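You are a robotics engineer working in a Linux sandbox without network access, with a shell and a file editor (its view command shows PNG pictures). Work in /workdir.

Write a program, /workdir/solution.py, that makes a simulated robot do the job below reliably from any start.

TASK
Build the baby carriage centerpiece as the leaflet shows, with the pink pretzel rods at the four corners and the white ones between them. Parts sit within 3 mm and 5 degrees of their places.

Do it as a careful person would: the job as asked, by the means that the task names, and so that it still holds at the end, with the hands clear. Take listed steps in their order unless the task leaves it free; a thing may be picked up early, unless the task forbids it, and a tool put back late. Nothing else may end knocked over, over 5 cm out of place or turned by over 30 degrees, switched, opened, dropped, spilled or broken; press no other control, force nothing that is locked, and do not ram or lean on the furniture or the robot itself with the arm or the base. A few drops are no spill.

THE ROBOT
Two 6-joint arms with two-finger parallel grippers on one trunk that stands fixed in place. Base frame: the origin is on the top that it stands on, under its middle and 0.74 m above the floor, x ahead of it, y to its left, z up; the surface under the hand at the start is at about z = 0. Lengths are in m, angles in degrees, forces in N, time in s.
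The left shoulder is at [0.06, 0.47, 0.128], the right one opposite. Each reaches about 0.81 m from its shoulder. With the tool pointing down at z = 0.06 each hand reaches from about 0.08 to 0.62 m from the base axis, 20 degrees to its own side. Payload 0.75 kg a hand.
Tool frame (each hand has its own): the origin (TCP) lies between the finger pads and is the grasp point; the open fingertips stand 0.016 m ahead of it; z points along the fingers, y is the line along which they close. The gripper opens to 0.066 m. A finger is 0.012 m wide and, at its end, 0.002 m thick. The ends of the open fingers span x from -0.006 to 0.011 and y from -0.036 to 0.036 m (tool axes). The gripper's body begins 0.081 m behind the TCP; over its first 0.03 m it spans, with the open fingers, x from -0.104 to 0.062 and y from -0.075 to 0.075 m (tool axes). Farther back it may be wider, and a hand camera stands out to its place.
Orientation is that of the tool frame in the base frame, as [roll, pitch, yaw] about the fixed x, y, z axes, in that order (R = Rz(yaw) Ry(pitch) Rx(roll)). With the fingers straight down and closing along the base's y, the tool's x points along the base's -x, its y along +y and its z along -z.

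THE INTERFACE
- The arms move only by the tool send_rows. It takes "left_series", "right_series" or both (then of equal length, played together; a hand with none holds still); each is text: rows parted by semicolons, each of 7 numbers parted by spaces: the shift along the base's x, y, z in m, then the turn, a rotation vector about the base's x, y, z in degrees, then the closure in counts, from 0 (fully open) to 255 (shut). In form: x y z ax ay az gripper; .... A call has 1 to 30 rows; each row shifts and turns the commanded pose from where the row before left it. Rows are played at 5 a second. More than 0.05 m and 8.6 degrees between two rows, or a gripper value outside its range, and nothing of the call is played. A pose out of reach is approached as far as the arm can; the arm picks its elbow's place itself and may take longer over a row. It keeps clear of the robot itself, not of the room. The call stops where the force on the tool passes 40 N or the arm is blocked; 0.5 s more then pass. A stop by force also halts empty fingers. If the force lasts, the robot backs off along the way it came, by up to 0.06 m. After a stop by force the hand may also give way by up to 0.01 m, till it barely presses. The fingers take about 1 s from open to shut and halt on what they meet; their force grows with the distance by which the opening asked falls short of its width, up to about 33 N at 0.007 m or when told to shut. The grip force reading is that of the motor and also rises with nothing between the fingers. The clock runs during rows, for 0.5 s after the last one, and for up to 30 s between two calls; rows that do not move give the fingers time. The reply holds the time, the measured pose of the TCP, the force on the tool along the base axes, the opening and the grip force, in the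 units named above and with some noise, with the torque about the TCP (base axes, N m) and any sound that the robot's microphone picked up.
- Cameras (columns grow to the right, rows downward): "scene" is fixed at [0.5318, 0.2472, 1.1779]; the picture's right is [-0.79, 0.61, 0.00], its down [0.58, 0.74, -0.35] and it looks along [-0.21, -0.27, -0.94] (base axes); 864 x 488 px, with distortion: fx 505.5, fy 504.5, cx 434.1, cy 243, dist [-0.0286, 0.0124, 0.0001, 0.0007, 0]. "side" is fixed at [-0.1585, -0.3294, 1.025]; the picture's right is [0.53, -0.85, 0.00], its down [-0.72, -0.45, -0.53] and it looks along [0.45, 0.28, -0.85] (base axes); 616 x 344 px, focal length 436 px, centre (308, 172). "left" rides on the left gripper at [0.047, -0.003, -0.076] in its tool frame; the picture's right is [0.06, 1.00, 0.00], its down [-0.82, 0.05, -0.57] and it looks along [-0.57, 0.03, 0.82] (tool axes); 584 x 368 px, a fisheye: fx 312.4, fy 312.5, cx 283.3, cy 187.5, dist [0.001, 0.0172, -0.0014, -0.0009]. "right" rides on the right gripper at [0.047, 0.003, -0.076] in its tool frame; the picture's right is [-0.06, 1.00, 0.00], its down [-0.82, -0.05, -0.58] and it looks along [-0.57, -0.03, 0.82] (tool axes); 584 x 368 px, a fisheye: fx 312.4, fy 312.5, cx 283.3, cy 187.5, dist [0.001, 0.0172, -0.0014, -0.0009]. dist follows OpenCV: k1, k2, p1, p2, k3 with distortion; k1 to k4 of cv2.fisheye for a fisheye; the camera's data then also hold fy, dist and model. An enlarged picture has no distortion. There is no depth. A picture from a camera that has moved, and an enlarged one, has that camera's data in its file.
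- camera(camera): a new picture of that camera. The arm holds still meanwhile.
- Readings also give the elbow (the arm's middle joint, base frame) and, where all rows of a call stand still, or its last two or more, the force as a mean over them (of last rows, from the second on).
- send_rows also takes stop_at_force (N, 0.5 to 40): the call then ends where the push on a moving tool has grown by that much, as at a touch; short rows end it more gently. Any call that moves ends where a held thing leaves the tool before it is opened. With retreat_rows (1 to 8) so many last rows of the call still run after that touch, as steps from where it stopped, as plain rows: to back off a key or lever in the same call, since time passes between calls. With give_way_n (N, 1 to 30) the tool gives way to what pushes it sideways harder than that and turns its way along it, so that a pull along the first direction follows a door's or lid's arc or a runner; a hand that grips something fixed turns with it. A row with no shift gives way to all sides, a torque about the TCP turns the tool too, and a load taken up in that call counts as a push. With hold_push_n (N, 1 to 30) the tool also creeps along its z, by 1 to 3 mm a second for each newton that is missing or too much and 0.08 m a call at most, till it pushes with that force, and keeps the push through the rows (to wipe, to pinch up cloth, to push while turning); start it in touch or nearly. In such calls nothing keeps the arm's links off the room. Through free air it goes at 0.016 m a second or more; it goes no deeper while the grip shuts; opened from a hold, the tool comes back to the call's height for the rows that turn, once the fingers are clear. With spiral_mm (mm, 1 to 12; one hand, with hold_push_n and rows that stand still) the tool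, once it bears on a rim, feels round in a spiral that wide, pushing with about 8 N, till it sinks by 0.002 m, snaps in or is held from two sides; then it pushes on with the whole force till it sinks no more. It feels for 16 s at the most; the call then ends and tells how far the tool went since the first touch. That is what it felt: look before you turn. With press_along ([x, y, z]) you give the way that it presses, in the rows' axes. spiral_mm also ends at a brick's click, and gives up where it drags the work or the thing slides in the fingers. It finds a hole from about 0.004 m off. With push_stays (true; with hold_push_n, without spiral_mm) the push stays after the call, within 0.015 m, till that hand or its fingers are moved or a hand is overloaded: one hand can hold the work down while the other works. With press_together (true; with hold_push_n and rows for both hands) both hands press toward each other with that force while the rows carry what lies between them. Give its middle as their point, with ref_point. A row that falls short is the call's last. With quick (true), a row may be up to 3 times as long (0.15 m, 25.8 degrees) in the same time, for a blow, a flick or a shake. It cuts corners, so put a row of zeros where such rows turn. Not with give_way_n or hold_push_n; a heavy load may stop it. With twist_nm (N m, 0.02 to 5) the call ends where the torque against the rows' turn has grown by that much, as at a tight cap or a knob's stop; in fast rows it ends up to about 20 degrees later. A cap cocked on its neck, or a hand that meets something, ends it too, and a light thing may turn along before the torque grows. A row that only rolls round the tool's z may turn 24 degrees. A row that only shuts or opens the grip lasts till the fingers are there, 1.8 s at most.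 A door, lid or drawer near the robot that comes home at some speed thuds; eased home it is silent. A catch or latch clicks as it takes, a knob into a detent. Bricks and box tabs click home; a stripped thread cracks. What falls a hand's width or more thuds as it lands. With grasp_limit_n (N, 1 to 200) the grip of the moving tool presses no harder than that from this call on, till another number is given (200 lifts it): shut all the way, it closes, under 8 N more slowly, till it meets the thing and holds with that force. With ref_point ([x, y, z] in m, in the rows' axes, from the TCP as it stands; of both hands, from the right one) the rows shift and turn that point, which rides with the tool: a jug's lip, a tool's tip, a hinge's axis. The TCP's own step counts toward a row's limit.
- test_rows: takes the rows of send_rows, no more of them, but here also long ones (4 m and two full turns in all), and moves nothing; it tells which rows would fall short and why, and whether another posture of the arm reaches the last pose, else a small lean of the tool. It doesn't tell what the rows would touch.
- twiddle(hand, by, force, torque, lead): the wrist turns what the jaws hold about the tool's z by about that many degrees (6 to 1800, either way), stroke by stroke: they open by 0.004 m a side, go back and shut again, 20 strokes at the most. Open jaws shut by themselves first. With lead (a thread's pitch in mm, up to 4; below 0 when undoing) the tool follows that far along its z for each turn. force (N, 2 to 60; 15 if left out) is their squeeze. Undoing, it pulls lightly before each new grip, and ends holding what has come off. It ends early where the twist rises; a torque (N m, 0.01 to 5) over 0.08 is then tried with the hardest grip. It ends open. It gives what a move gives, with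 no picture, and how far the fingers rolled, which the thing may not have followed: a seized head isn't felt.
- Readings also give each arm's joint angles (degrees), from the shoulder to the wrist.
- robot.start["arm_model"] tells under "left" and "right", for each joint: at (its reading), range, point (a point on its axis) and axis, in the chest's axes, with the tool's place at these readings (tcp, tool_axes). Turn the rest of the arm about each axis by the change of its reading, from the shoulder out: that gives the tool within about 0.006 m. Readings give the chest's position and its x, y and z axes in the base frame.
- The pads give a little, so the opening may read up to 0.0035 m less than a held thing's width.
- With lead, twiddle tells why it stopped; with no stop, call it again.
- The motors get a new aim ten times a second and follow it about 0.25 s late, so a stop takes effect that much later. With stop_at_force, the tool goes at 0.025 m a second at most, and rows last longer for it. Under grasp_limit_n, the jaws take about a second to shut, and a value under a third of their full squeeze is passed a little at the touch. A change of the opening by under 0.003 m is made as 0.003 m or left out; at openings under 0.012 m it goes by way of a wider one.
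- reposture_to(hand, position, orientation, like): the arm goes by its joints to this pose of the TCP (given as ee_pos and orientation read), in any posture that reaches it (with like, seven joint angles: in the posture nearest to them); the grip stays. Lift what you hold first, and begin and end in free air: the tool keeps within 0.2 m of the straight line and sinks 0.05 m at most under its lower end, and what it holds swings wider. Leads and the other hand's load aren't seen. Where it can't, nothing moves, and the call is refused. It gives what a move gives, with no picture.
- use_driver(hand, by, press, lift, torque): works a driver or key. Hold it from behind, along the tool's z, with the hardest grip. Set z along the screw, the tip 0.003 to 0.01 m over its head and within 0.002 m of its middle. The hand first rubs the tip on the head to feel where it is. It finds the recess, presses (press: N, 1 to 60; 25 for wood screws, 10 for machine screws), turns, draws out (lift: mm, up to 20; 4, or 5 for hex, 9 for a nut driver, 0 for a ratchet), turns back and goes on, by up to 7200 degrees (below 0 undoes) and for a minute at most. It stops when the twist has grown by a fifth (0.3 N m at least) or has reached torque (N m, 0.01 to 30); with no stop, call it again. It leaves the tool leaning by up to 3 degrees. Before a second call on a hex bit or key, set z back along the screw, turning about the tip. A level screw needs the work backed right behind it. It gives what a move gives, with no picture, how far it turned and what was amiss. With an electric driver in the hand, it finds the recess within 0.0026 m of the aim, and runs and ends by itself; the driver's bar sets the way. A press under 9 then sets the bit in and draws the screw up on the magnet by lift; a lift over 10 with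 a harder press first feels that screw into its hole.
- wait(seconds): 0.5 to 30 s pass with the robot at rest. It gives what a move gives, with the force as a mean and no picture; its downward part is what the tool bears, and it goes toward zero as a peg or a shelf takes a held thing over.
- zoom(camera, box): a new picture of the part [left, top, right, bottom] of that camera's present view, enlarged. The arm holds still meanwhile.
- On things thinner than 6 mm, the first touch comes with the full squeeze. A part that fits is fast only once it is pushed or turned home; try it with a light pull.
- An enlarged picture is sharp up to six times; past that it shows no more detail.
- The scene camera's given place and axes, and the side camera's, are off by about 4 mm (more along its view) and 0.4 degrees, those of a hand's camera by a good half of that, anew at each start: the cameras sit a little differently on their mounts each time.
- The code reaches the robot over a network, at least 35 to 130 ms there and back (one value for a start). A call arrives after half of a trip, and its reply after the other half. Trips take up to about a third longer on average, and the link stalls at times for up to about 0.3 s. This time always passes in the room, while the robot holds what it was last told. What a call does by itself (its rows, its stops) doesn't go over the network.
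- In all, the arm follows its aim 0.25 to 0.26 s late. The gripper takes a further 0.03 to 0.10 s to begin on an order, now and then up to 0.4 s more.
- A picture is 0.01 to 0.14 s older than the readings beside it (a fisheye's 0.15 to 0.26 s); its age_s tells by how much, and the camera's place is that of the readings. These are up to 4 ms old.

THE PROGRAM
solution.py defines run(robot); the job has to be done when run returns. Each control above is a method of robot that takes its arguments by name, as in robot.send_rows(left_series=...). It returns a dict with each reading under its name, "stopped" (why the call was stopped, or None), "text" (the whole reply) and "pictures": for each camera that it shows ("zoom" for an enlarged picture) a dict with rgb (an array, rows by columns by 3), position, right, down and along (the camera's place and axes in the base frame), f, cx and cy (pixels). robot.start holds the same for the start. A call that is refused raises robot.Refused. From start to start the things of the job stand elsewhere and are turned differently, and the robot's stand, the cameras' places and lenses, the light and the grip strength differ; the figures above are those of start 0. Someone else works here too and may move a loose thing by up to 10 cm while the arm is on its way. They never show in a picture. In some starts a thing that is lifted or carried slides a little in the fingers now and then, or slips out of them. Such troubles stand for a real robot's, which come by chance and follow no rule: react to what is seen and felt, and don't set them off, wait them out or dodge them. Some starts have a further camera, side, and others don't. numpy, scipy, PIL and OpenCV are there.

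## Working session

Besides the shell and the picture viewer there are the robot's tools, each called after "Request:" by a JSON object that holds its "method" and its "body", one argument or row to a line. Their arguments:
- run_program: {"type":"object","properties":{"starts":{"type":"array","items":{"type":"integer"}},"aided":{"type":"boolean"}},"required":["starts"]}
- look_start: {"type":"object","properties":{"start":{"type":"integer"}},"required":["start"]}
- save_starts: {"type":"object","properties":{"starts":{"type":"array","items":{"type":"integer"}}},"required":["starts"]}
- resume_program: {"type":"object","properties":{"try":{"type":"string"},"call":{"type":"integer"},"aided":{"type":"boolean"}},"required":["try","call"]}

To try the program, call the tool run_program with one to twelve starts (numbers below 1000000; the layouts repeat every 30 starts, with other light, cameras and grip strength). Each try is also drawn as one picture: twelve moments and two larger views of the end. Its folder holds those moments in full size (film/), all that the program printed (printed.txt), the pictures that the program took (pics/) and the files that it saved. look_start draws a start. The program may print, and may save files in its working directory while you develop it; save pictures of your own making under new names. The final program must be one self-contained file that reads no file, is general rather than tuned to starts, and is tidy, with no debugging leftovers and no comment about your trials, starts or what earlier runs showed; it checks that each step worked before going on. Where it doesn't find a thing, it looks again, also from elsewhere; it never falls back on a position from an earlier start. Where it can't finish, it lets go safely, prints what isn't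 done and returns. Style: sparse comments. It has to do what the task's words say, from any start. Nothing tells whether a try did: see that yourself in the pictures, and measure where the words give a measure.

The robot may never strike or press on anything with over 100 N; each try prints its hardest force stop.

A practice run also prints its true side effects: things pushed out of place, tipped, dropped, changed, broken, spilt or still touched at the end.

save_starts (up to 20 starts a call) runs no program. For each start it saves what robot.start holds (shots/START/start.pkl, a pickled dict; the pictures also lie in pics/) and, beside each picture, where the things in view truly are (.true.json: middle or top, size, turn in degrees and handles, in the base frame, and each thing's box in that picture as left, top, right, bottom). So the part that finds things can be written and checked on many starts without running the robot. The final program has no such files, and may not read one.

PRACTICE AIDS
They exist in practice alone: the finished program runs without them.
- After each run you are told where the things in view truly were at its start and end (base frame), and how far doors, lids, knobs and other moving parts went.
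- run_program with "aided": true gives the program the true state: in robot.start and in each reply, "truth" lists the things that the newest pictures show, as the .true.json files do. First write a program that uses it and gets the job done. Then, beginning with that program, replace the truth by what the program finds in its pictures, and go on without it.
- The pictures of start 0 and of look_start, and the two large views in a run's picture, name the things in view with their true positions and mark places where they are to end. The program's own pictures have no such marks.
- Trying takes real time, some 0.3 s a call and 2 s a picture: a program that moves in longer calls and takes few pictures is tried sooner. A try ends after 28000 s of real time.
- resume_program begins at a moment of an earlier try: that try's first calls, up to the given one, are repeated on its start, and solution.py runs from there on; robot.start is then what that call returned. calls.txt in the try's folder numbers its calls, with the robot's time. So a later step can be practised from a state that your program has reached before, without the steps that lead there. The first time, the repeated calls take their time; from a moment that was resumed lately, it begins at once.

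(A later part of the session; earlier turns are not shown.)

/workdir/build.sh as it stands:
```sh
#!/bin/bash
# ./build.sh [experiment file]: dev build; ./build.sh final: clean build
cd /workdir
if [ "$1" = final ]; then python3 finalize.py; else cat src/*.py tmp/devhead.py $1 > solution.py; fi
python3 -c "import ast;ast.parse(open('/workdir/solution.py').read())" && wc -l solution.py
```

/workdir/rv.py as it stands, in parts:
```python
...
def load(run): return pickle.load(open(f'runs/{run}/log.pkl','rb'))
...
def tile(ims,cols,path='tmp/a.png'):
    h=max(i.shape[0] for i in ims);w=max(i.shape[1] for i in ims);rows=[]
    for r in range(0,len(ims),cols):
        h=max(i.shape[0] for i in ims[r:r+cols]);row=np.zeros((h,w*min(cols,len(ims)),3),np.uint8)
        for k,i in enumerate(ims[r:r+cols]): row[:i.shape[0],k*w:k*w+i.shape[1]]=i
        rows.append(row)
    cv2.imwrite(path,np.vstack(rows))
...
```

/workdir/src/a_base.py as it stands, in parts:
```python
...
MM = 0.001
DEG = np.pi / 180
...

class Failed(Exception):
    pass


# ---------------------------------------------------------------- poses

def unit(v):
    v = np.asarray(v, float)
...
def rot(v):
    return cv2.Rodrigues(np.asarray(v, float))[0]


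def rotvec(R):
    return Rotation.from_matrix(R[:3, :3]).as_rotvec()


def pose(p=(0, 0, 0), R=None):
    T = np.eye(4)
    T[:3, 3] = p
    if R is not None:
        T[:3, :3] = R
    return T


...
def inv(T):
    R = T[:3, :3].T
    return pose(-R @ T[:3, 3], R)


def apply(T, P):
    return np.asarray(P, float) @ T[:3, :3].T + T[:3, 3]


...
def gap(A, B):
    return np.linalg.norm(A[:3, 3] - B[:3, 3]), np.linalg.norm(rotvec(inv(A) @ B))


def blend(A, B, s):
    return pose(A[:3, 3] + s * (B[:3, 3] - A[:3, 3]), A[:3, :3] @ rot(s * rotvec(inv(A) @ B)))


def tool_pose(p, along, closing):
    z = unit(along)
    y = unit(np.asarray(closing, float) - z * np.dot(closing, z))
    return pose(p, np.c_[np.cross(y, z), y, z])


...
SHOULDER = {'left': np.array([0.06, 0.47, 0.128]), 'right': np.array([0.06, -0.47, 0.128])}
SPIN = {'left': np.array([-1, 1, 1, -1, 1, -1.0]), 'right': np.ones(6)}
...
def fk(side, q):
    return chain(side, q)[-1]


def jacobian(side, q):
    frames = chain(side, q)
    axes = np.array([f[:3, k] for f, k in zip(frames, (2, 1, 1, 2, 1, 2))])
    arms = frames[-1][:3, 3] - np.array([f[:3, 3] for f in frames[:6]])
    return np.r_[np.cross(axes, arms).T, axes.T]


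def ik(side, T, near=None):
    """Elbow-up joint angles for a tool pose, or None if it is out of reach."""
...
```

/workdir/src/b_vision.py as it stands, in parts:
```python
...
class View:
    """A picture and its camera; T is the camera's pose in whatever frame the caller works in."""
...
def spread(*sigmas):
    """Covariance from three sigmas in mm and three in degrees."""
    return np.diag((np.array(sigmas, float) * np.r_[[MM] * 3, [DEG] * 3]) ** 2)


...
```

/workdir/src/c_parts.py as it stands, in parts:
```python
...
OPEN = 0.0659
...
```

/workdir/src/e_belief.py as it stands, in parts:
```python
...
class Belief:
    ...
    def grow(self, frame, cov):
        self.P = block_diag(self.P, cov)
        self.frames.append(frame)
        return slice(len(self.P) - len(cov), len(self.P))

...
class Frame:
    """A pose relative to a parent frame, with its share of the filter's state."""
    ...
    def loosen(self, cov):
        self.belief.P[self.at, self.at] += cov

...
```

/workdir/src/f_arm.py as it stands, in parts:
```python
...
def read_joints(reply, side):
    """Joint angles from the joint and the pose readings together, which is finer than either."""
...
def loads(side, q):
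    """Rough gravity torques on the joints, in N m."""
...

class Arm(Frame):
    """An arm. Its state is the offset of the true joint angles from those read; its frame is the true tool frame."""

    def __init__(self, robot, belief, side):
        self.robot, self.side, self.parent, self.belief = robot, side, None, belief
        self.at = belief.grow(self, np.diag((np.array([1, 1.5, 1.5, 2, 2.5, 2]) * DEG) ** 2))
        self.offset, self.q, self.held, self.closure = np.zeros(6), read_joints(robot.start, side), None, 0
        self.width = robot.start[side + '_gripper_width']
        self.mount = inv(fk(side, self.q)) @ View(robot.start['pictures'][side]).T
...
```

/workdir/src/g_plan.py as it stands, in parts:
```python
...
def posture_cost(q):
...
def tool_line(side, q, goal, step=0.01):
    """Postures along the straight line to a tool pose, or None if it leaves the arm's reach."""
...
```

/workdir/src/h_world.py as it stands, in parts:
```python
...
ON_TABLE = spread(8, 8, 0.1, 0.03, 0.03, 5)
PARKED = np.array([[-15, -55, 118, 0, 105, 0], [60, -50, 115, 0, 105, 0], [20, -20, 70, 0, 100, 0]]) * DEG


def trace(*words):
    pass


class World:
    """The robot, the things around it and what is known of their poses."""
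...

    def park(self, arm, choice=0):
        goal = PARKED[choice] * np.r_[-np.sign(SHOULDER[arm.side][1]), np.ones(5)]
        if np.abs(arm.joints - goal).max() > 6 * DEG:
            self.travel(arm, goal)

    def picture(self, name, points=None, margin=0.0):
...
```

View /workdir/tmp/a.png

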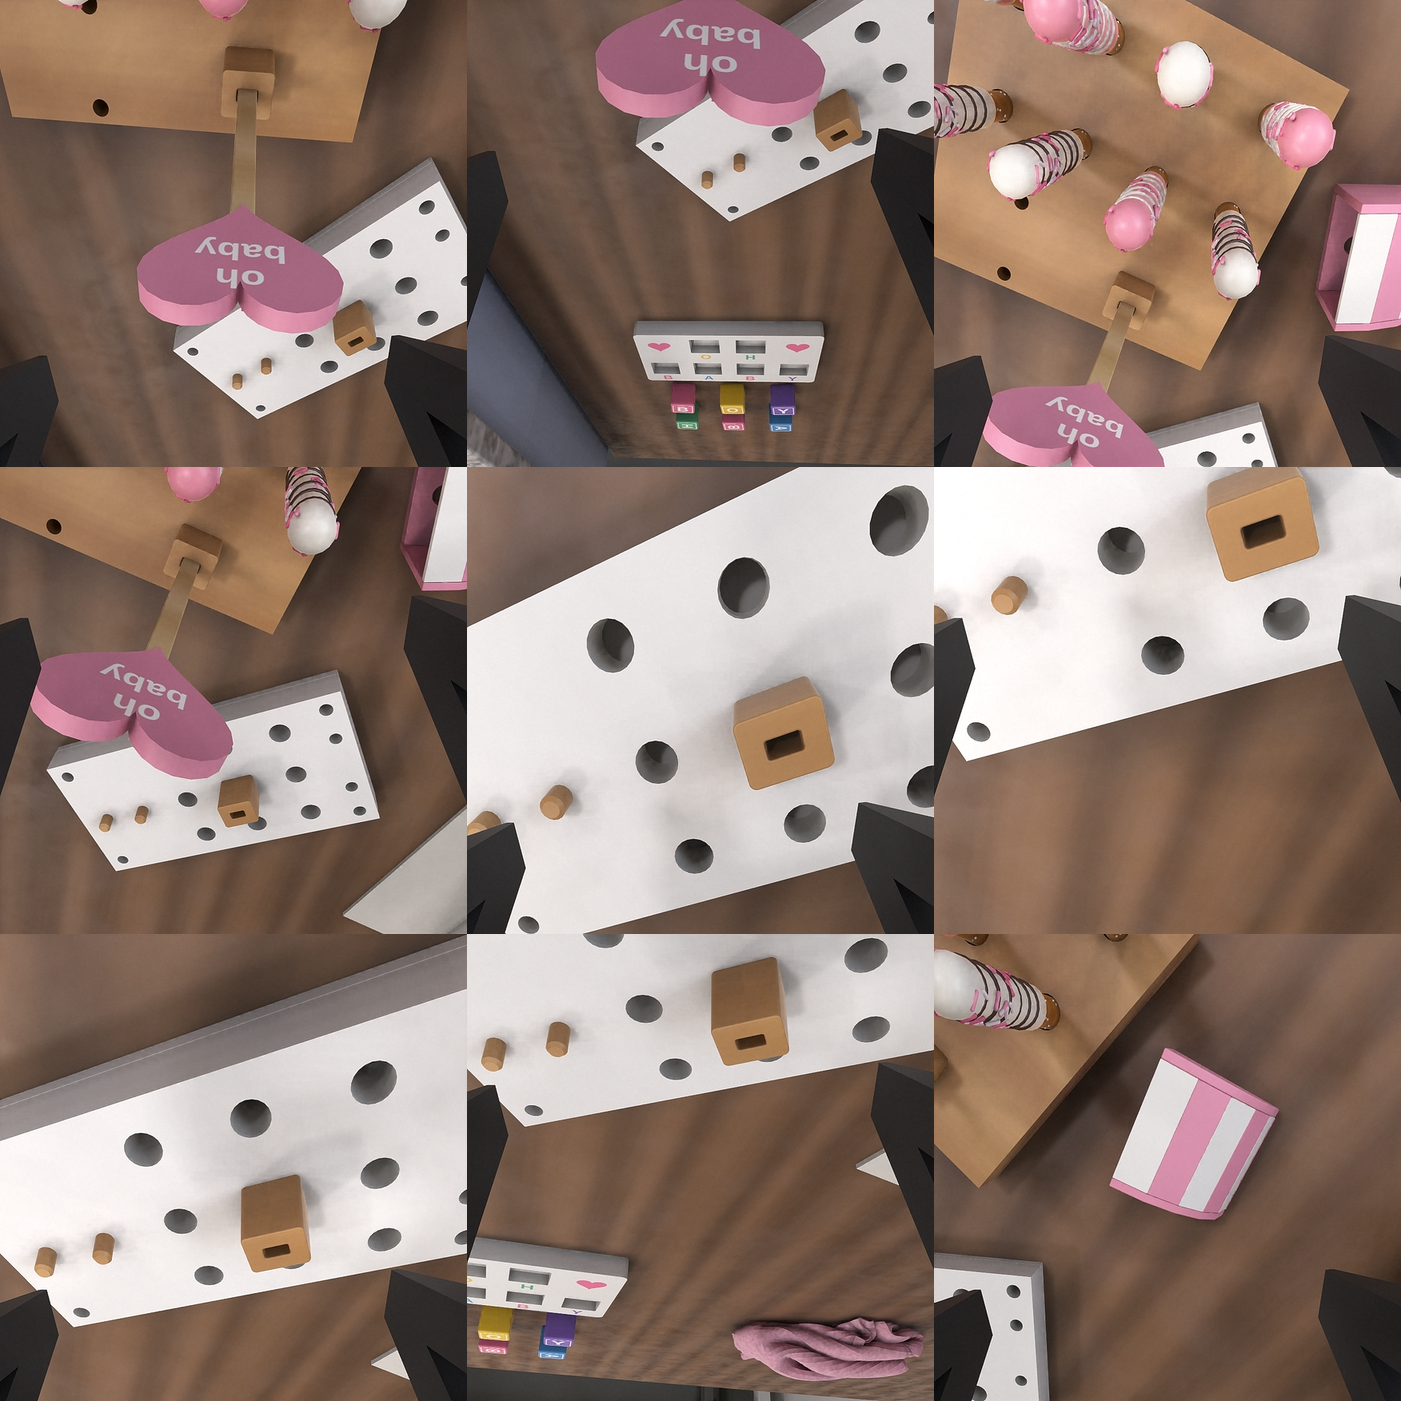

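```bash
cd /workdir && python3 - <<'EOF'
import re
s=open('src/f_arm.py').read()
i=s.index('class Arm(Frame):')
s=s[:i]+'''def friction(side, q):
    """Middle and half width of the band in which each joint may rest off its aim."""
    g = loads(side, q)
    middle = np.array([0, 0.575, 0.25, 0, 0, 0]) + np.array([0, 0.135, 0, 0, 0, 0]) * g
    half = np.array([0.18, 0.325, 0.55, 0.2, 0.25, 0.15]) + np.array([0, 0.135, 0, 0, 0, 0]) * np.abs(g)
    return middle * DEG, half * DEG


class Arm(Frame):
    """An arm. Its state is the offset of the true joint angles from those read; its frame is the true tool frame."""

    def __init__(self, robot, belief, side):
        self.robot, self.side, self.parent, self.belief = robot, side, None, belief
        self.at = belief.grow(self, np.diag((np.array([1, 1.2, 1.2, 2.2, 2.5, 2.2]) * DEG) ** 2))
        self.offset, self.q, self.held, self.closure = np.zeros(6), read_joints(robot.start, side), None, 0
        self.width = robot.start[side + '_gripper_width']
        self.mount = inv(fk(side, self.q)) @ View(robot.start['pictures'][side]).T
        self.camera = Frame(belief, self, self.mount, spread(2, 2, 2.5, 0.25, 0.25, 0.25))
        self.command = self.aim = None
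        self.trim, self.trim_cov = np.zeros((6, 2)), np.tile(np.eye(2) * (0.15 * DEG) ** 2, (6, 1, 1))

    @property
    def joints(self):
        return self.q + self.offset

    @property
    def T(self):
        return fk(self.side, self.joints)

    def sensitivity(self):
        J = jacobian(self.side, self.joints)
        S = np.zeros((6, len(self.belief.P)))
        S[:, self.at] = np.r_[J[:3] + np.cross(self.T[:3, 3], J[3:].T).T, J[3:]]
        return S

    def correct(self, step):
        self.offset = self.offset + step

    def note(self, q):
        travel = np.abs(q - self.q)
        share = np.minimum((travel + 0.2 * travel.max()) / 0.5, 1)
        self.loosen(np.diag((0.3 * DEG * share) ** 2 + (0.03 * DEG) ** 2 * np.minimum(travel / (0.3 * DEG), 1)))
        self.q = q

    def read(self, reply):
        self.note(read_joints(reply, self.side))
        self.width = reply[self.side + '_gripper_width']

    def band(self, q):
        middle, half = friction(self.side, q)
        return middle + self.trim[:, 0], np.maximum(half + self.trim[:, 1], 0.4 * half)

    def learn(self, before, way, sweep):
        """Updates each joint's band from where a move in free air has left it."""
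        middle, half = self.band(self.q)
        miss, moved = self.q - self.aim - (middle - way * half), self.q - before
        self.trim_cov += np.diag([(0.03 * DEG) ** 2, (0.005 * DEG) ** 2]) + np.eye(2) * (0.15 * DEG * min(sweep / 0.3, 1)) ** 2
        for j in np.flatnonzero(way):
            if abs(moved[j]) > 0.04 * DEG and (moved[j] * way[j] > 0 or abs(moved[j]) > DEG) or miss[j] * way[j] < 0:
                h, P = np.array([1, -way[j]]), self.trim_cov[j]
                gain = P @ h / (h @ P @ h + (0.025 * DEG) ** 2)
                self.trim[j] += gain * np.clip(miss[j], -DEG, DEG)
                P -= np.outer(gain, h @ P)

    def resync(self):
        """Gives the arm an absolute aim; rows only ever add to it."""
        self.trim[:, 0] = 0
        T = fk(self.side, self.q - self.band(self.q)[0])
        angles = np.round(Rotation.from_matrix(T[:3, :3]).as_euler('xyz', degrees=True), 1)
        self.command = pose(np.round(T[:3, 3], 4), Rotation.from_euler('xyz', angles, degrees=True).as_matrix())
        like = np.insert(self.q * SPIN[self.side], 2, 0) / DEG
        self.read(self.robot.reposture_to(hand=self.side, position=self.command[:3, 3].tolist(), orientation=angles.tolist(),
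                                          like=like.round(1).tolist()))
        self.aim = ik(self.side, self.command, self.q)

    def rows_to(self, aim):
        aim = np.r_[aim[:2], max(aim[2], 22 * DEG), aim[3:]]
        goal, rows = fk(self.side, aim), []
        distance, angle = gap(self.command, goal)
        for left in range(int(max(distance / 0.048, angle / (8.3 * DEG))) + 1, 0, -1):
            T = blend(self.command, goal, 1 / left)
            step = np.round(T[:3, 3] - self.command[:3, 3], 4)
            spin = np.round(rotvec(T[:3, :3] @ self.command[:3, :3].T) / DEG, 1)
            self.command = pose(self.command[:3, 3] + step, rot(spin * DEG) @ self.command[:3, :3])
            rows.append(' '.join([f'{v:.4f}' for v in step] + [f'{v:.1f}' for v in spin] + [str(self.closure)]))
        self.aim = ik(self.side, self.command, aim)
        return rows

    def send(self, rows, **options):
        for i in range(0, len(rows), 30):
            reply = self.robot.send_rows(**{self.side + '_series': ';'.join(rows[i:i + 30])}, **options)
            self.read(reply)
            if reply['stopped']:
                self.command, self.aim, self.trim[:, 0] = fk(self.side, self.q), self.q.copy(), 0
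                return reply['stopped']

    def follow(self, path, free=True, rest=1):
        """Moves through postures, leading each joint by its friction; returns why it was stopped, if it was."""
        before, rows = self.q, []
        path = np.r_[[self.q], np.array(path) - self.offset]
        steps = np.diff(path, axis=0)
        ways = np.sign(steps) * (np.abs(steps).sum(0) > 0.025 * DEG)
        ways = np.r_[ways[:1], ways]
        for q, way in zip(path, ways):
            middle, half = self.band(q)
            slack = 0.8 * np.clip(self.q - self.aim - middle, -half, half) if not rows else slack
            rows += self.rows_to(q - middle + np.where(way, way * half, -slack))
        stopped = self.send(rows + [f'0 0 0 0 0 0 {self.closure}'] * rest)
        trace('log', 'move', self.side, before, path[-1], self.q, self.aim, ways[-1], self.trim.copy(), free, len(rows), bool(self.held))
        if free and not stopped:
            self.learn(before, ways[-1], np.abs(steps).sum(0)[:3].max())
        return stopped

    def glide(self, goal, step=0.012, free=True):
        path = tool_line(self.side, self.joints, goal, step)
        if path is None:
            raise Failed(f'a pose is out of the {self.side} arm\\'s reach')
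        return self.follow(path, free)

    def settle(self, goal, near=0.3 * MM, points=np.zeros((1, 3)), tries=4):
        """Glides to a tool pose until the given points of the tool frame are near their places."""
        for _ in range(tries):
            miss = np.abs(apply(self.T, points) - apply(goal, points)).max()
            if miss < near or self.glide(goal):
                break
        return np.abs(apply(self.T, points) - apply(goal, points)).max()

    def grip(self, width, **options):
        self.closure = int(np.clip(round(255 * (1 - width / OPEN)), 0, 255))
        return self.send([f'0 0 0 0 0 0 {self.closure}'] * 2, **options)
'''
open('src/f_arm.py','w').write(s)
s=open('src/h_world.py').read()
s=s.replace('''def trace(*words):
    pass


''','')
s=s.replace("PARKED = np.array([[-15, -55, 118, 0, 105, 0], [60, -50, 115, 0, 105, 0], [20, -20, 70, 0, 100, 0]]) * DEG","PARKED = np.array([0, -50, 115, 0, 105, 0]) * DEG")
s=s.replace('''    def park(self, arm, choice=0):
        goal = PARKED[choice] * np.r_[-np.sign(SHOULDER[arm.side][1]), np.ones(5)]
        if np.abs(arm.joints - goal).max() > 6 * DEG:
            self.travel(arm, goal)
''','''    def park(self, arm):
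        if np.abs(arm.joints - PARKED).max() > 6 * DEG:
            self.travel(arm, PARKED + arm.offset * (0, 0, 0, 1, 1, 1))
''')
open('src/h_world.py','w').write(s)
s=open('src/a_base.py').read()
s=s.replace('''class Failed(Exception):
    pass
''','''class Failed(Exception):
    pass


def trace(*words):
    pass
''')
open('src/a_base.py','w').write(s)
EOF
cat > tmp/x_set.py <<'EOF'
def main(robot):
    w = World(robot); rng = np.random.default_rng(1)
    for arm in w.arms.values(): arm.resync()
    for side in ('right', 'left'):
        arm = w.arms[side]; sg = 1 if side == 'left' else -1
        for k in range(6):
            while True:
                r, a = rng.uniform(0.3, 0.56), rng.uniform(30, 65) * DEG
                p = SHOULDER[side] * (1, 1, 0) + (r * np.cos(a), -sg * r * np.sin(a), rng.uniform(0.27, 0.3))
                if p[0] > 0.36: continue
                b = rng.uniform(0, 6.28)
                T = tool_pose(p, (rng.normal() * .3 + .2, rng.normal() * .3 - sg * .3, -1), (np.cos(b), np.sin(b), 0))
                if posture_cost(ik(side, T)) < 1: break
            w.travel(arm, ik(side, T))
            for dz, s in ((-10, 2), (-8, 0.7), (-2, 0.5), (0, 0.4), (-4, 0), (3, 0.4), (-1.5, 0.4)):
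                T = pose(rng.normal(size=3) * s * MM * (1, 1, 0) + (0, 0, dz * MM)) @ T @ pose(R=rot(rng.normal(size=3) * s * 0.3 * DEG))
                out = []
                for i in range(3):
                    arm.glide(T)
                    out.append(np.r_[(arm.T[:3, 3] - T[:3, 3]) / MM, gap(arm.T, T)[1] / DEG])
                    if np.abs(out[-1][:3]).max() < 0.25: break
                trace('set', side, dz, *out)
        w.park(arm)
EOF
./build.sh tmp/x_set.py
```

```text
1454 solution.py
```

Request:
{"method": "run_program", "body": {
  "starts": [2,3]
}}

```text
start 2: the program ran to its end; ended at 375 s after 264 calls; force stops 0; side effects: pressed on window with the arm or base; picture: runs/008_start2/film.png
truly, at the start (base frame, m): carriage chassis middle [0.281, -0.009, 0.056], turned -131.0 degrees; long side panel middle [0.341, 0.262, 0.035], turned -89.0 degrees; short end panel middle [0.288, 0.311, 0.035], turned -89.0 degrees; long side panel middle [0.393, 0.263, 0.035], turned -89.0 degrees; short end panel middle [0.29, 0.211, 0.035], turned -89.0 degrees; carriage wheel middle [0.193, 0.303, 0.035], turned -89.0 degrees; carriage wheel middle [0.195, 0.213, 0.035], turned -89.0 degrees; carriage wheel middle [0.238, 0.304, 0.035], turned -89.0 degrees; carriage wheel middle [0.24, 0.214, 0.035], turned -89.0 degrees; carriage deck middle [0.609, -0.362, 0.026], turned -152.0 degrees; carriage hood middle [0.401, -0.192, 0.03], turned -85.0 degrees; carriage handle middle [0.227, -0.197, 0.005], turned -104.0 degrees; heart sign middle [0.339, -0.376, 0.113], turned -96.0 degrees; pink pretzel rod middle [0.243, -0.338, 0.073], turned -94.0 degrees; white pretzel rod middle [0.291, -0.338, 0.073], turned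 -95.0 degrees; pink pretzel rod middle [0.284, -0.378, 0.073], turned -93.0 degrees
truly, at the end (base frame, m): carriage chassis middle [0.281, -0.009, 0.056], turned -131.0 degrees; long side panel middle [0.341, 0.262, 0.035], turned -89.0 degrees; short end panel middle [0.288, 0.311, 0.035], turned -89.0 degrees; long side panel middle [0.393, 0.263, 0.035], turned -89.0 degrees; short end panel middle [0.29, 0.211, 0.035], turned -89.0 degrees; carriage wheel middle [0.193, 0.303, 0.035], turned -89.0 degrees; carriage wheel middle [0.195, 0.213, 0.035], turned -89.0 degrees; carriage wheel middle [0.238, 0.304, 0.035], turned -89.0 degrees; carriage wheel middle [0.24, 0.214, 0.035], turned -89.0 degrees; carriage deck middle [0.609, -0.362, 0.026], turned -152.0 degrees; carriage hood middle [0.401, -0.192, 0.03], turned -85.0 degrees; carriage handle middle [0.227, -0.197, 0.005], turned -104.0 degrees; heart sign middle [0.339, -0.376, 0.113], turned -96.0 degrees; pink pretzel rod middle [0.243, -0.338, 0.073], turned -94.0 degrees; white pretzel rod middle [0.291, -0.338, 0.073], turned -95.0 degrees; pink pretzel rod middle [0.284, -0.378, 0.073], turned -93.0 degrees
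real 292s cpu 2s calls 264

start 3: the program ran to its end; ended at 370 s after 266 calls; force stops 0; side effects: none; picture: runs/008_start3/film.png
truly, at the start (base frame, m): carriage chassis middle [0.316, -0.039, 0.056], turned 140.0 degrees; long side panel middle [0.296, 0.247, 0.035], turned -77.0 degrees; short end panel middle [0.234, 0.284, 0.035], turned -77.0 degrees; long side panel middle [0.347, 0.258, 0.035], turned -77.0 degrees; short end panel middle [0.257, 0.186, 0.035], turned -77.0 degrees; carriage wheel middle [0.143, 0.257, 0.035], turned -77.0 degrees; carriage wheel middle [0.163, 0.17, 0.035], turned -77.0 degrees; carriage wheel middle [0.186, 0.268, 0.035], turned -77.0 degrees; carriage wheel middle [0.207, 0.18, 0.035], turned -77.0 degrees; carriage deck middle [0.497, -0.265, 0.026], turned -163.0 degrees; carriage hood middle [0.319, -0.233, 0.03], turned -94.0 degrees; carriage handle middle [0.412, -0.447, 0.005], turned 35.0 degrees; heart sign middle [0.302, -0.341, 0.113], turned -90.0 degrees; pink pretzel rod middle [0.203, -0.311, 0.073], turned -90.0 degrees; white pretzel rod middle [0.247, -0.311, 0.073], turned -90.0 degrees; pink pretzel rod middle [0.247, -0.351, 0.073], turned -90.0 degrees
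truly, at the end (base frame, m): carriage chassis middle [0.316, -0.039, 0.056], turned 140.0 degrees; long side panel middle [0.296, 0.247, 0.035], turned -77.0 degrees; short end panel middle [0.234, 0.284, 0.035], turned -77.0 degrees; long side panel middle [0.347, 0.258, 0.035], turned -77.0 degrees; short end panel middle [0.257, 0.186, 0.035], turned -77.0 degrees; carriage wheel middle [0.143, 0.257, 0.035], turned -77.0 degrees; carriage wheel middle [0.163, 0.17, 0.035], turned -77.0 degrees; carriage wheel middle [0.186, 0.268, 0.035], turned -77.0 degrees; carriage wheel middle [0.207, 0.18, 0.035], turned -77.0 degrees; carriage deck middle [0.497, -0.265, 0.026], turned -163.0 degrees; carriage hood middle [0.319, -0.233, 0.03], turned -94.0 degrees; carriage handle middle [0.412, -0.447, 0.005], turned 35.0 degrees; heart sign middle [0.302, -0.341, 0.113], turned -90.0 degrees; pink pretzel rod middle [0.203, -0.311, 0.073], turned -90.0 degrees; white pretzel rod middle [0.247, -0.311, 0.073], turned -90.0 degrees; pink pretzel rod middle [0.247, -0.351, 0.073], turned -90.0 degrees
real 291s cpu 2s calls 266
```

```bash
cd /workdir && grep -n STOP runs/008_start2/trace.txt runs/008_start3/trace.txt | cut -c1-200; sed -n 1,22p runs/008_start3/trace.txt | cut -c1-150; cat > tmp/set.py <<'EOF'
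from rv import *
import re
for run in sys.argv[1:]:
    rows=[[np.array(x.split(),float) for x in re.findall(r'\[([^\]]*)\]',l)] for l in open(f'runs/{run}/trace.txt') if ' set ' in l]
    for k in range(7):
        R=rows[k::7];o=[]
        for i in range(3):
            E=np.array([r[min(i,len(r)-1)] for r in R]);xy=np.hypot(E[:,0],E[:,1])
            o.append(f'xy {np.median(xy):.2f}/{xy.max():.2f} z {np.median(np.abs(E[:,2])):.2f}/{np.abs(E[:,2]).max():.2f} a {np.median(E[:,3]):.2f}')
        print(k,' | '.join(o))
EOF
./py tmp/set.py 008_start2 008_start3
```

```text
runs/008_start2/trace.txt:50:155 STOPPED stopped in row 1 (left hand): the arm was blocked (upper arm on something outside); the co
runs/008_start2/trace.txt:51:157 STOPPED stopped in row 3 (left hand): the arm was blocked (upper arm on something outside); the co
runs/008_start2/trace.txt:53:158 STOPPED stopped in row 3 (left hand): the arm was blocked (upper arm on something outside); the co
runs/008_start2/trace.txt:54:159 STOPPED stopped in row 3 (left hand): the arm was blocked (upper arm on something outside); the co
runs/008_start2/trace.txt:55:160 STOPPED stopped in row 3 (left hand): the arm was blocked (upper arm on something outside); the co
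runs/008_start2/trace.txt:57:161 STOPPED stopped in row 3 (left hand): the arm was blocked (upper arm on something outside); the co
runs/008_start2/trace.txt:58:162 STOPPED stopped in row 3 (left hand): the arm was blocked (upper arm on something outside); the co
runs/008_start2/trace.txt:59:163 STOPPED stopped in row 4 (left hand): the arm was blocked (upper arm on something outside); the co
runs/008_start2/trace.txt:61:164 STOPPED stopped in row 3 (left hand): the arm was blocked (upper arm on something outside); the co
runs/008_start2/trace.txt:62:165 STOPPED stopped in row 3 (left hand): the arm was blocked (upper arm on something outside); the co
runs/008_start2/trace.txt:63:166 STOPPED stopped in row 3 (left hand): the arm was blocked (upper arm on something outside); the co
runs/008_start2/trace.txt:65:167 STOPPED stopped in row 3 (left hand): the arm was blocked (upper arm on something outside); the co
runs/008_start2/trace.txt:66:168 STOPPED stopped in row 4 (left hand): the arm was blocked (upper arm on something outside); the co
runs/008_start2/trace.txt:67:169 STOPPED stopped in row 3 (left hand): the arm was blocked (upper arm on something outside); the co
runs/008_start2/trace.txt:69:170 STOPPED stopped in row 4 (left hand): the arm was blocked (upper arm on something outside); the co
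runs/008_start2/trace.txt:70:171 STOPPED stopped in row 3 (left hand): the arm was blocked (upper arm on something outside); the co
runs/008_start2/trace.txt:71:172 STOPPED stopped in row 3 (left hand): the arm was blocked (upper arm on something outside); the co
runs/008_start2/trace.txt:73:173 STOPPED stopped in row 3 (left hand): the arm was blocked (upper arm on something outside); the co
runs/008_start2/trace.txt:74:174 STOPPED stopped in row 3 (left hand): the arm was blocked (upper arm on something outside); the co
runs/008_start2/trace.txt:75:175 STOPPED stopped in row 4 (left hand): the arm was blocked (upper arm on something outside); the co
6 8s set right -10 [-2.5   1.45  0.86  0.26] [-0.3   0.95  0.25  0.53] [-1.6   0.65 -0.23  0.59]
9 12s set right -8 [-0.9  -0.36 -0.66  0.36] [-0.11 -0.56 -0.84  0.31] [0.59 0.35 0.75 0.36]
12 15s set right -2 [0.31 0.04 0.85 0.43] [-0.7  -0.45  0.66  0.24] [ 0.6  -0.16  1.15  0.29]
15 19s set right 0 [-0.3   0.88 -0.64  0.23] [-0.32  0.87 -0.85  0.35] [ 0.2   0.37 -0.75  0.32]
18 23s set right -4 [ 0.09 -0.12  0.55  0.19] [-0.02 -0.31 -1.54  0.12] [-0.02 -0.21  0.45  0.13]
21 26s set right 3 [-0.66  0.26  0.65  0.11] [ 0.55 -0.23  1.44  0.4 ] [ 0.45 -0.74 -0.04  0.16]
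24 30s set right -1.5 [ 0.47  0.37 -1.26  0.42] [ 0.27  0.78 -0.04  0.2 ] [-0.83  0.06  0.25  0.23]
29 41s set right -10 [0.3  1.18 1.7  0.13] [-0.01  0.39 -0.1   0.18] [-0.21 -0.41 -0.81  0.26]
32 45s set right -8 [-0.63 -0.44  0.5   0.27] [-0.13  0.66 -0.41  0.23] [-1.04 -1.43 -0.4   0.27]
35 48s set right -2 [-0.09 -0.11 -1.28  0.19] [1.43 1.   1.1  0.41] [-0.08 -0.11  0.9   0.34]
38 52s set right 0 [-0.33  0.73 -0.8   0.41] [-0.53  0.51 -0.22  0.29] [-0.13  0.11  0.29  0.16]
41 55s set right -4 [-0.04 -0.38  0.89  0.3 ] [ 0.17  0.22 -0.51  0.19] [ 0.47 -0.1  -0.3   0.2 ]
44 59s set right 3 [-0.47 -0.4  -0.3   0.26] [-0.58 -0.51  0.29  0.24] [0.42 1.   1.6  0.49]
47 62s set right -1.5 [-0.32  0.43 -0.01  0.15] [-0.33 -1.28 -0.51  0.44] [ 0.17  0.82 -0.2   0.21]
52 74s set right -10 [ 0.62 -0.68 -0.49  0.32] [-0.09 -0.79 -1.    0.31] [-0.49 -0.88 -0.1   0.2 ]
55 78s set right -8 [0.33 0.18 0.   0.35] [ 0.14 -0.9  -0.09  0.18] [-0.56  1.4  -0.8   0.34]
58 82s set right -2 [-0.93 -0.29 -1.09  0.08] [0.87 0.   1.29 0.35] [-0.53  0.4  -0.58  0.3 ]
61 85s set right 0 [-0.07 -0.41 -1.11  0.22] [0.43 0.29 2.3  0.53] [-0.37 -0.02 -0.69  0.08]
64 89s set right -4 [-0.06  0.19  1.2   0.26] [0.04 0.08 1.01 0.24] [ 0.14  0.18 -1.69  0.29]
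67 92s set right 3 [ 0.72  0.05 -0.3   0.15] [ 0.32 -0.23 -0.6   0.24] [-0.06 -0.44 -0.    0.29]
70 96s set right -1.5 [-0.3  -0.02  0.21  0.24] [-0.4   0.19 -0.09  0.14] [-0.31  0.21 -0.7   0.25]
74 102s set right -10 [-0.69  0.72  2.06  0.22] [-0.1   0.64 -1.04  0.25] [-0.11 -0.47 -0.84  0.15]
0 xy 1.60/4.67 z 0.69/6.50 a 0.38 | xy 1.13/3.24 z 0.52/1.45 a 0.38 | xy 0.78/2.92 z 1.02/4.00 a 0.35
1 xy 0.76/8.86 z 0.89/3.21 a 0.30 | xy 0.70/10.14 z 0.47/4.98 a 0.23 | xy 0.80/4.68 z 0.55/1.92 a 0.22
2 xy 0.88/6.85 z 0.48/2.40 a 0.21 | xy 0.61/11.34 z 0.46/6.20 a 0.29 | xy 0.82/8.13 z 0.95/4.49 a 0.23
3 xy 0.59/7.78 z 0.60/2.45 a 0.33 | xy 0.59/7.46 z 0.61/3.00 a 0.26 | xy 0.37/8.56 z 0.74/1.91 a 0.20
4 xy 0.57/13.70 z 1.38/6.11 a 0.17 | xy 0.69/9.84 z 0.96/1.64 a 0.26 | xy 0.40/13.33 z 0.53/5.30 a 0.20
5 xy 0.92/9.72 z 0.64/2.21 a 0.25 | xy 0.54/8.62 z 0.68/6.00 a 0.35 | xy 0.62/7.40 z 0.50/1.90 a 0.33
6 xy 0.77/8.44 z 0.66/4.00 a 0.24 | xy 0.58/15.75 z 0.82/2.11 a 0.17 | xy 0.54/11.96 z 0.29/1.99 a 0.20
0 xy 1.08/2.89 z 0.97/2.29 a 0.35 | xy 0.71/2.06 z 1.00/1.58 a 0.32 | xy 0.63/1.73 z 0.49/1.21 a 0.23
1 xy 0.86/1.38 z 0.57/3.28 a 0.35 | xy 0.69/1.06 z 0.32/1.78 a 0.26 | xy 0.59/1.77 z 0.37/0.80 a 0.30
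2 xy 0.53/1.45 z 0.92/1.98 a 0.24 | xy 0.85/1.74 z 0.92/2.22 a 0.23 | xy 0.65/1.47 z 0.82/1.78 a 0.29
3 xy 0.68/0.94 z 0.83/1.69 a 0.30 | xy 0.70/1.48 z 0.77/2.30 a 0.29 | xy 0.47/1.51 z 0.46/1.91 a 0.32
4 xy 0.54/1.76 z 0.65/2.79 a 0.23 | xy 0.36/1.46 z 0.43/1.93 a 0.20 | xy 0.71/1.29 z 0.35/1.69 a 0.28
5 xy 0.67/1.79 z 0.51/1.62 a 0.29 | xy 0.54/0.99 z 0.60/1.44 a 0.23 | xy 0.59/1.08 z 0.53/1.90 a 0.30
6 xy 0.63/1.20 z 0.56/1.78 a 0.26 | xy 0.69/1.32 z 0.43/1.13 a 0.28 | xy 0.50/0.94 z 0.26/1.04 a 0.21
```

```bash
cd /workdir && cat > tmp/set2.py <<'EOF'
from rv import *
L=load('008_start3')
M=[e for e in L if e[0]=='move']
for e in M[2:40]:
    side,before,goal,q,aim,way,trim,free,n,held=e[2]
    print(e[1],n,' | '.join(f'{(goal[j]-before[j])/DEG:5.2f} {(q[j]-before[j])/DEG:5.2f} e{(q[j]-aim[j])/DEG:5.2f}' for j in range(6)))
EOF
./py tmp/set2.py
```

```text
5 2 -0.59 -0.75 e 0.05 |  0.09  0.03 e 0.17 |  0.07  0.11 e 0.07 |  0.08  0.54 e 0.16 | -0.04 -0.31 e 0.09 | -0.35 -0.44 e-0.02
6 2  0.16  0.77 e-0.03 |  0.06 -0.03 e 0.11 | -0.04  0.10 e 0.90 | -0.47 -0.92 e 0.10 |  0.27  0.20 e-0.38 |  0.08  0.22 e-0.01
7 2 -0.70 -0.57 e 0.28 | -0.37 -0.29 e 1.24 |  1.89  1.89 e 0.09 |  0.78  0.73 e-0.10 | -2.13 -1.84 e 0.43 | -0.25 -0.08 e 0.16
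8 2 -0.14 -0.19 e 0.19 | -0.08  0.00 e 1.28 | -0.01  0.04 e 0.25 |  0.05  0.07 e-0.05 | -0.28 -0.11 e 0.53 | -0.16 -0.15 e 0.11
9 2  0.05 -0.07 e-0.26 | -0.08 -0.06 e 1.27 | -0.04 -0.18 e 0.79 | -0.03  0.08 e 0.32 | -0.18 -0.23 e 0.40 | -0.01 -0.46 e-0.39
10 2  0.45  0.45 e-0.25 | -0.06 -0.22 e 1.10 |  0.56  0.59 e 0.05 | -0.54 -0.61 e 0.26 | -0.31 -0.51 e 0.25 |  0.77  0.50 e-0.30
11 2  0.00  0.05 e-0.14 |  0.16 -0.00 e-0.07 | -0.03 -0.00 e 0.82 |  0.07  0.09 e-0.04 |  0.19  0.29 e-0.27 |  0.27  0.08 e-0.37
12 2 -0.05 -0.26 e-0.05 |  0.16  0.04 e-0.19 | -0.02 -0.10 e 0.68 | -0.02  0.13 e 0.15 | -0.09 -0.18 e 0.24 |  0.19  0.01 e-0.44
13 2  0.12  0.40 e-0.09 |  0.11  0.31 e 0.04 |  0.12  0.04 e-0.02 | -0.17 -0.41 e 0.06 | -0.15 -0.11 e 0.30 |  0.12  0.43 e-0.13
14 2 -0.29 -0.32 e 0.05 | -0.20  0.01 e 1.38 |  0.07  0.02 e-0.09 |  0.24  0.50 e 0.13 | -0.04 -0.02 e 0.38 | -0.31 -0.23 e-0.04
15 2  0.03  0.24 e 0.03 | -0.21 -0.03 e 1.50 |  0.05  0.02 e-0.10 | -0.27 -0.58 e-0.08 | -0.03  0.01 e 0.40 | -0.08  0.14 e 0.19
16 2 -0.20 -0.33 e 0.02 | -0.25 -0.30 e 1.42 |  0.86  0.81 e-0.16 |  0.31  0.47 e 0.04 | -0.80 -0.78 e 0.43 | -0.19 -0.24 e 0.01
17 2  0.13  0.19 e-0.01 |  0.05 -0.03 e 0.06 |  0.05  0.42 e 0.24 | -0.16 -0.29 e-0.04 | -0.02 -0.32 e 0.03 |  0.04  0.17 e 0.08
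18 2 -0.05  0.01 e 0.16 |  0.08  0.02 e 0.05 | -0.37 -0.39 e 0.84 |  0.13  0.00 e-0.26 |  0.30  0.33 e-0.12 | -0.13 -0.00 e 0.25
19 2 -0.06  0.03 e 0.22 |  0.20  0.23 e 0.11 | -0.70 -0.85 e 0.65 |  0.12  0.18 e-0.12 |  0.67  0.87 e 0.11 | -0.10 -0.00 e 0.30
20 2 -0.09 -0.24 e 0.05 | -0.03 -0.24 e 1.21 |  0.16  0.13 e-0.04 | -0.06  0.00 e 0.06 | -0.19 -0.35 e 0.45 | -0.10 -0.18 e 0.17
21 2  0.15  0.03 e-0.15 |  0.21  0.05 e-0.14 |  0.03  0.20 e 0.13 | -0.06 -0.10 e-0.00 |  0.16  0.00 e-0.16 |  0.08  0.03 e-0.00
22 2  0.33  0.19 e-0.22 |  0.11  0.45 e 0.24 |  0.17  0.06 e-0.04 | -0.17  0.00 e 0.10 | -0.20 -0.03 e 0.59 |  0.41  0.17 e-0.11
23 2  0.15  0.08 e-0.29 | -0.34 -0.27 e 1.42 |  0.12  0.08 e-0.02 | -0.18 -0.01 e 0.28 | -0.16 -0.32 e 0.36 |  0.24  0.11 e-0.24
24 2  0.07  0.22 e-0.11 | -0.07 -0.28 e 1.17 |  0.04  0.21 e 0.19 | -0.17 -0.18 e 0.19 |  0.16 -0.02 e-0.35 |  0.13  0.21 e-0.13
26 31 -0.66 -0.74 e-0.07 | -2.10 -2.11 e 1.18 | -2.92 -2.83 e 0.90 | -4.82 -4.85 e 0.17 |  2.99  3.12 e-0.14 | -182.71 -182.63 e 0.04
27 2  0.32  0.36 e-0.16 | -0.47 -0.18 e 1.43 |  2.39  1.81 e-0.41 | -0.26 -0.19 e 0.24 | -2.80 -2.47 e 0.65 |  0.26  0.14 e-0.27
28 2 -0.03 -0.03 e-0.01 | -0.29 -0.20 e 1.44 |  0.58  0.51 e-0.37 | -0.07 -0.01 e 0.24 | -0.34 -0.31 e 0.61 |  0.12 -0.04 e-0.36
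29 2 -0.01 -0.10 e-0.13 | -0.09 -0.33 e 1.14 |  0.07  0.45 e 0.06 | -0.05  0.07 e 0.35 | -0.03 -0.39 e 0.20 |  0.16  0.20 e-0.28
30 2  0.11  0.25 e-0.01 |  0.06  0.00 e-0.07 |  1.29  1.23 e-0.12 |  0.05 -0.09 e-0.02 | -1.14 -0.91 e 0.55 | -0.17  0.21 e 0.20
31 2 -0.15  0.00 e 0.22 |  0.06  0.16 e 0.00 |  0.05  0.05 e-0.07 |  0.13  0.04 e-0.04 | -0.23 -0.28 e 0.39 | -0.38  0.01 e 0.43
32 2 -0.15 -0.09 e 0.22 | -0.10 -0.26 e 1.11 |  0.00  0.17 e 0.18 |  0.09  0.04 e-0.06 |  0.06  0.32 e 0.00 | -0.39 -0.39 e 0.32
33 2 -0.18 -0.24 e 0.14 |  0.22  0.15 e-0.13 |  0.12  0.42 e 0.21 |  0.22  0.31 e 0.04 | -0.41 -0.67 e 0.23 | -0.28 -0.15 e 0.40
34 2  0.06 -0.01 e-0.05 |  0.07  0.19 e 0.07 | -0.30 -0.55 e 0.90 | -0.09 -0.18 e 0.12 |  0.26  0.07 e-0.26 | -0.12 -0.45 e 0.07
35 2  0.07  0.07 e-0.00 | -0.13 -0.24 e 1.10 |  0.25  0.20 e 0.03 |  0.09  0.09 e-0.07 |  0.19  0.19 e-0.25 |  0.33  0.61 e 0.22
36 2 -0.02  0.09 e 0.12 |  0.16  0.24 e 0.01 |  0.02  0.10 e 0.24 | -0.02  0.00 e-0.03 | -0.07 -0.19 e 0.07 | -0.24 -0.52 e-0.01
37 2 -0.11 -0.05 e 0.16 | -0.08  0.03 e 1.27 | -0.08 -0.16 e 0.82 | -0.02  0.10 e 0.16 |  0.12  0.23 e-0.19 |  0.28  0.11 e-0.26
38 2 -0.06 -0.00 e 0.21 | -0.10 -0.09 e 1.29 |  0.08  0.01 e-0.13 | -0.12 -0.16 e 0.10 | -0.11 -0.04 e 0.30 |  0.18  0.40 e 0.02
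39 2 -0.06 -0.05 e 0.15 | -0.09  0.01 e 1.37 |  0.90  0.61 e-0.39 |  0.03 -0.03 e-0.05 | -0.81 -0.40 e 0.66 | -0.12  0.07 e 0.18
40 2 -0.01  0.02 e 0.13 | -0.10 -0.10 e 1.33 |  0.29  0.41 e-0.18 |  0.06 -0.01 e-0.07 | -0.42 -0.60 e 0.35 | -0.19  0.03 e 0.33
41 2 -0.03 -0.16 e 0.06 |  0.01 -0.05 e 1.17 | -0.12  0.00 e 0.82 |  0.06  0.13 e-0.06 |  0.18 -0.03 e-0.24 | -0.22 -0.19 e 0.30
42 2  0.09  0.09 e-0.05 |  0.14 -0.02 e-0.03 | -0.79 -0.58 e 1.00 |  0.03  0.07 e-0.05 |  0.83  0.72 e-0.32 | -0.05 -0.29 e 0.10
43 2 -0.01 -0.00 e-0.05 |  0.16  0.02 e-0.14 | -0.20 -0.15 e 1.01 | -0.04  0.02 e 0.18 |  0.11  0.18 e-0.22 |  0.24 -0.01 e-0.18
```

```bash
cd /workdir && cat > tmp/x_noise.py <<'EOF'
def main(robot):
    w = World(robot); arm = w.arms['right']; arm.resync()
    q0 = np.array([5, -35, 105, -20, 70, -20]) * DEG; u = np.array([1, 1, -1, 1, 1, 1]) * DEG
    for rep in range(2):
        w.travel(arm, q0 - 3 * u); aim = q0.copy(); arm.send(arm.rows_to(aim - u) + arm.rows_to(aim))
        for s, n, rest in ((0.02, 1, 0), (0.02, 10, 0), (0.06, 1, 0), (0.06, 5, 0), (0.2, 1, 0), (0.2, 1, 4), (0.2, 4, 0), (0.8, 1, 0), (0, 1, 0)):
            for k in range(11 if s else 4):
                rows = []
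                for i in range(n):
                    aim = aim + s * u; rows += arm.rows_to(aim)
                arm.send(rows + ['0 0 0 0 0 0 0'] * rest)
                trace('log', 'noise', (s, n, rest), arm.q.copy(), arm.aim.copy())
EOF
./build.sh tmp/x_noise.py
```

```text
1443 solution.py
```

Request:
{"method": "run_program", "body": {
  "starts": [3]
}}

```text
start 3: the program ran to its end; ended at 247 s after 189 calls; force stops 0; side effects: none; picture: runs/009_start3/film.png
truly, at the start (base frame, m): carriage chassis middle [0.316, -0.039, 0.056], turned 140.0 degrees; long side panel middle [0.296, 0.247, 0.035], turned -77.0 degrees; short end panel middle [0.234, 0.284, 0.035], turned -77.0 degrees; long side panel middle [0.347, 0.258, 0.035], turned -77.0 degrees; short end panel middle [0.257, 0.186, 0.035], turned -77.0 degrees; carriage wheel middle [0.143, 0.257, 0.035], turned -77.0 degrees; carriage wheel middle [0.163, 0.17, 0.035], turned -77.0 degrees; carriage wheel middle [0.186, 0.268, 0.035], turned -77.0 degrees; carriage wheel middle [0.207, 0.18, 0.035], turned -77.0 degrees; carriage deck middle [0.497, -0.265, 0.026], turned -163.0 degrees; carriage hood middle [0.319, -0.233, 0.03], turned -94.0 degrees; carriage handle middle [0.412, -0.447, 0.005], turned 35.0 degrees; heart sign middle [0.302, -0.341, 0.113], turned -90.0 degrees; pink pretzel rod middle [0.203, -0.311, 0.073], turned -90.0 degrees; white pretzel rod middle [0.247, -0.311, 0.073], turned -90.0 degrees; pink pretzel rod middle [0.247, -0.351, 0.073], turned -90.0 degrees
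truly, at the end (base frame, m): carriage chassis middle [0.316, -0.039, 0.056], turned 140.0 degrees; long side panel middle [0.296, 0.247, 0.035], turned -77.0 degrees; short end panel middle [0.234, 0.284, 0.035], turned -77.0 degrees; long side panel middle [0.347, 0.258, 0.035], turned -77.0 degrees; short end panel middle [0.257, 0.186, 0.035], turned -77.0 degrees; carriage wheel middle [0.143, 0.257, 0.035], turned -77.0 degrees; carriage wheel middle [0.163, 0.17, 0.035], turned -77.0 degrees; carriage wheel middle [0.186, 0.268, 0.035], turned -77.0 degrees; carriage wheel middle [0.207, 0.18, 0.035], turned -77.0 degrees; carriage deck middle [0.497, -0.265, 0.026], turned -163.0 degrees; carriage hood middle [0.319, -0.233, 0.03], turned -94.0 degrees; carriage handle middle [0.412, -0.447, 0.005], turned 35.0 degrees; heart sign middle [0.302, -0.341, 0.113], turned -90.0 degrees; pink pretzel rod middle [0.203, -0.311, 0.073], turned -90.0 degrees; white pretzel rod middle [0.247, -0.311, 0.073], turned -90.0 degrees; pink pretzel rod middle [0.247, -0.351, 0.073], turned -90.0 degrees
real 193s cpu 1s calls 189
```

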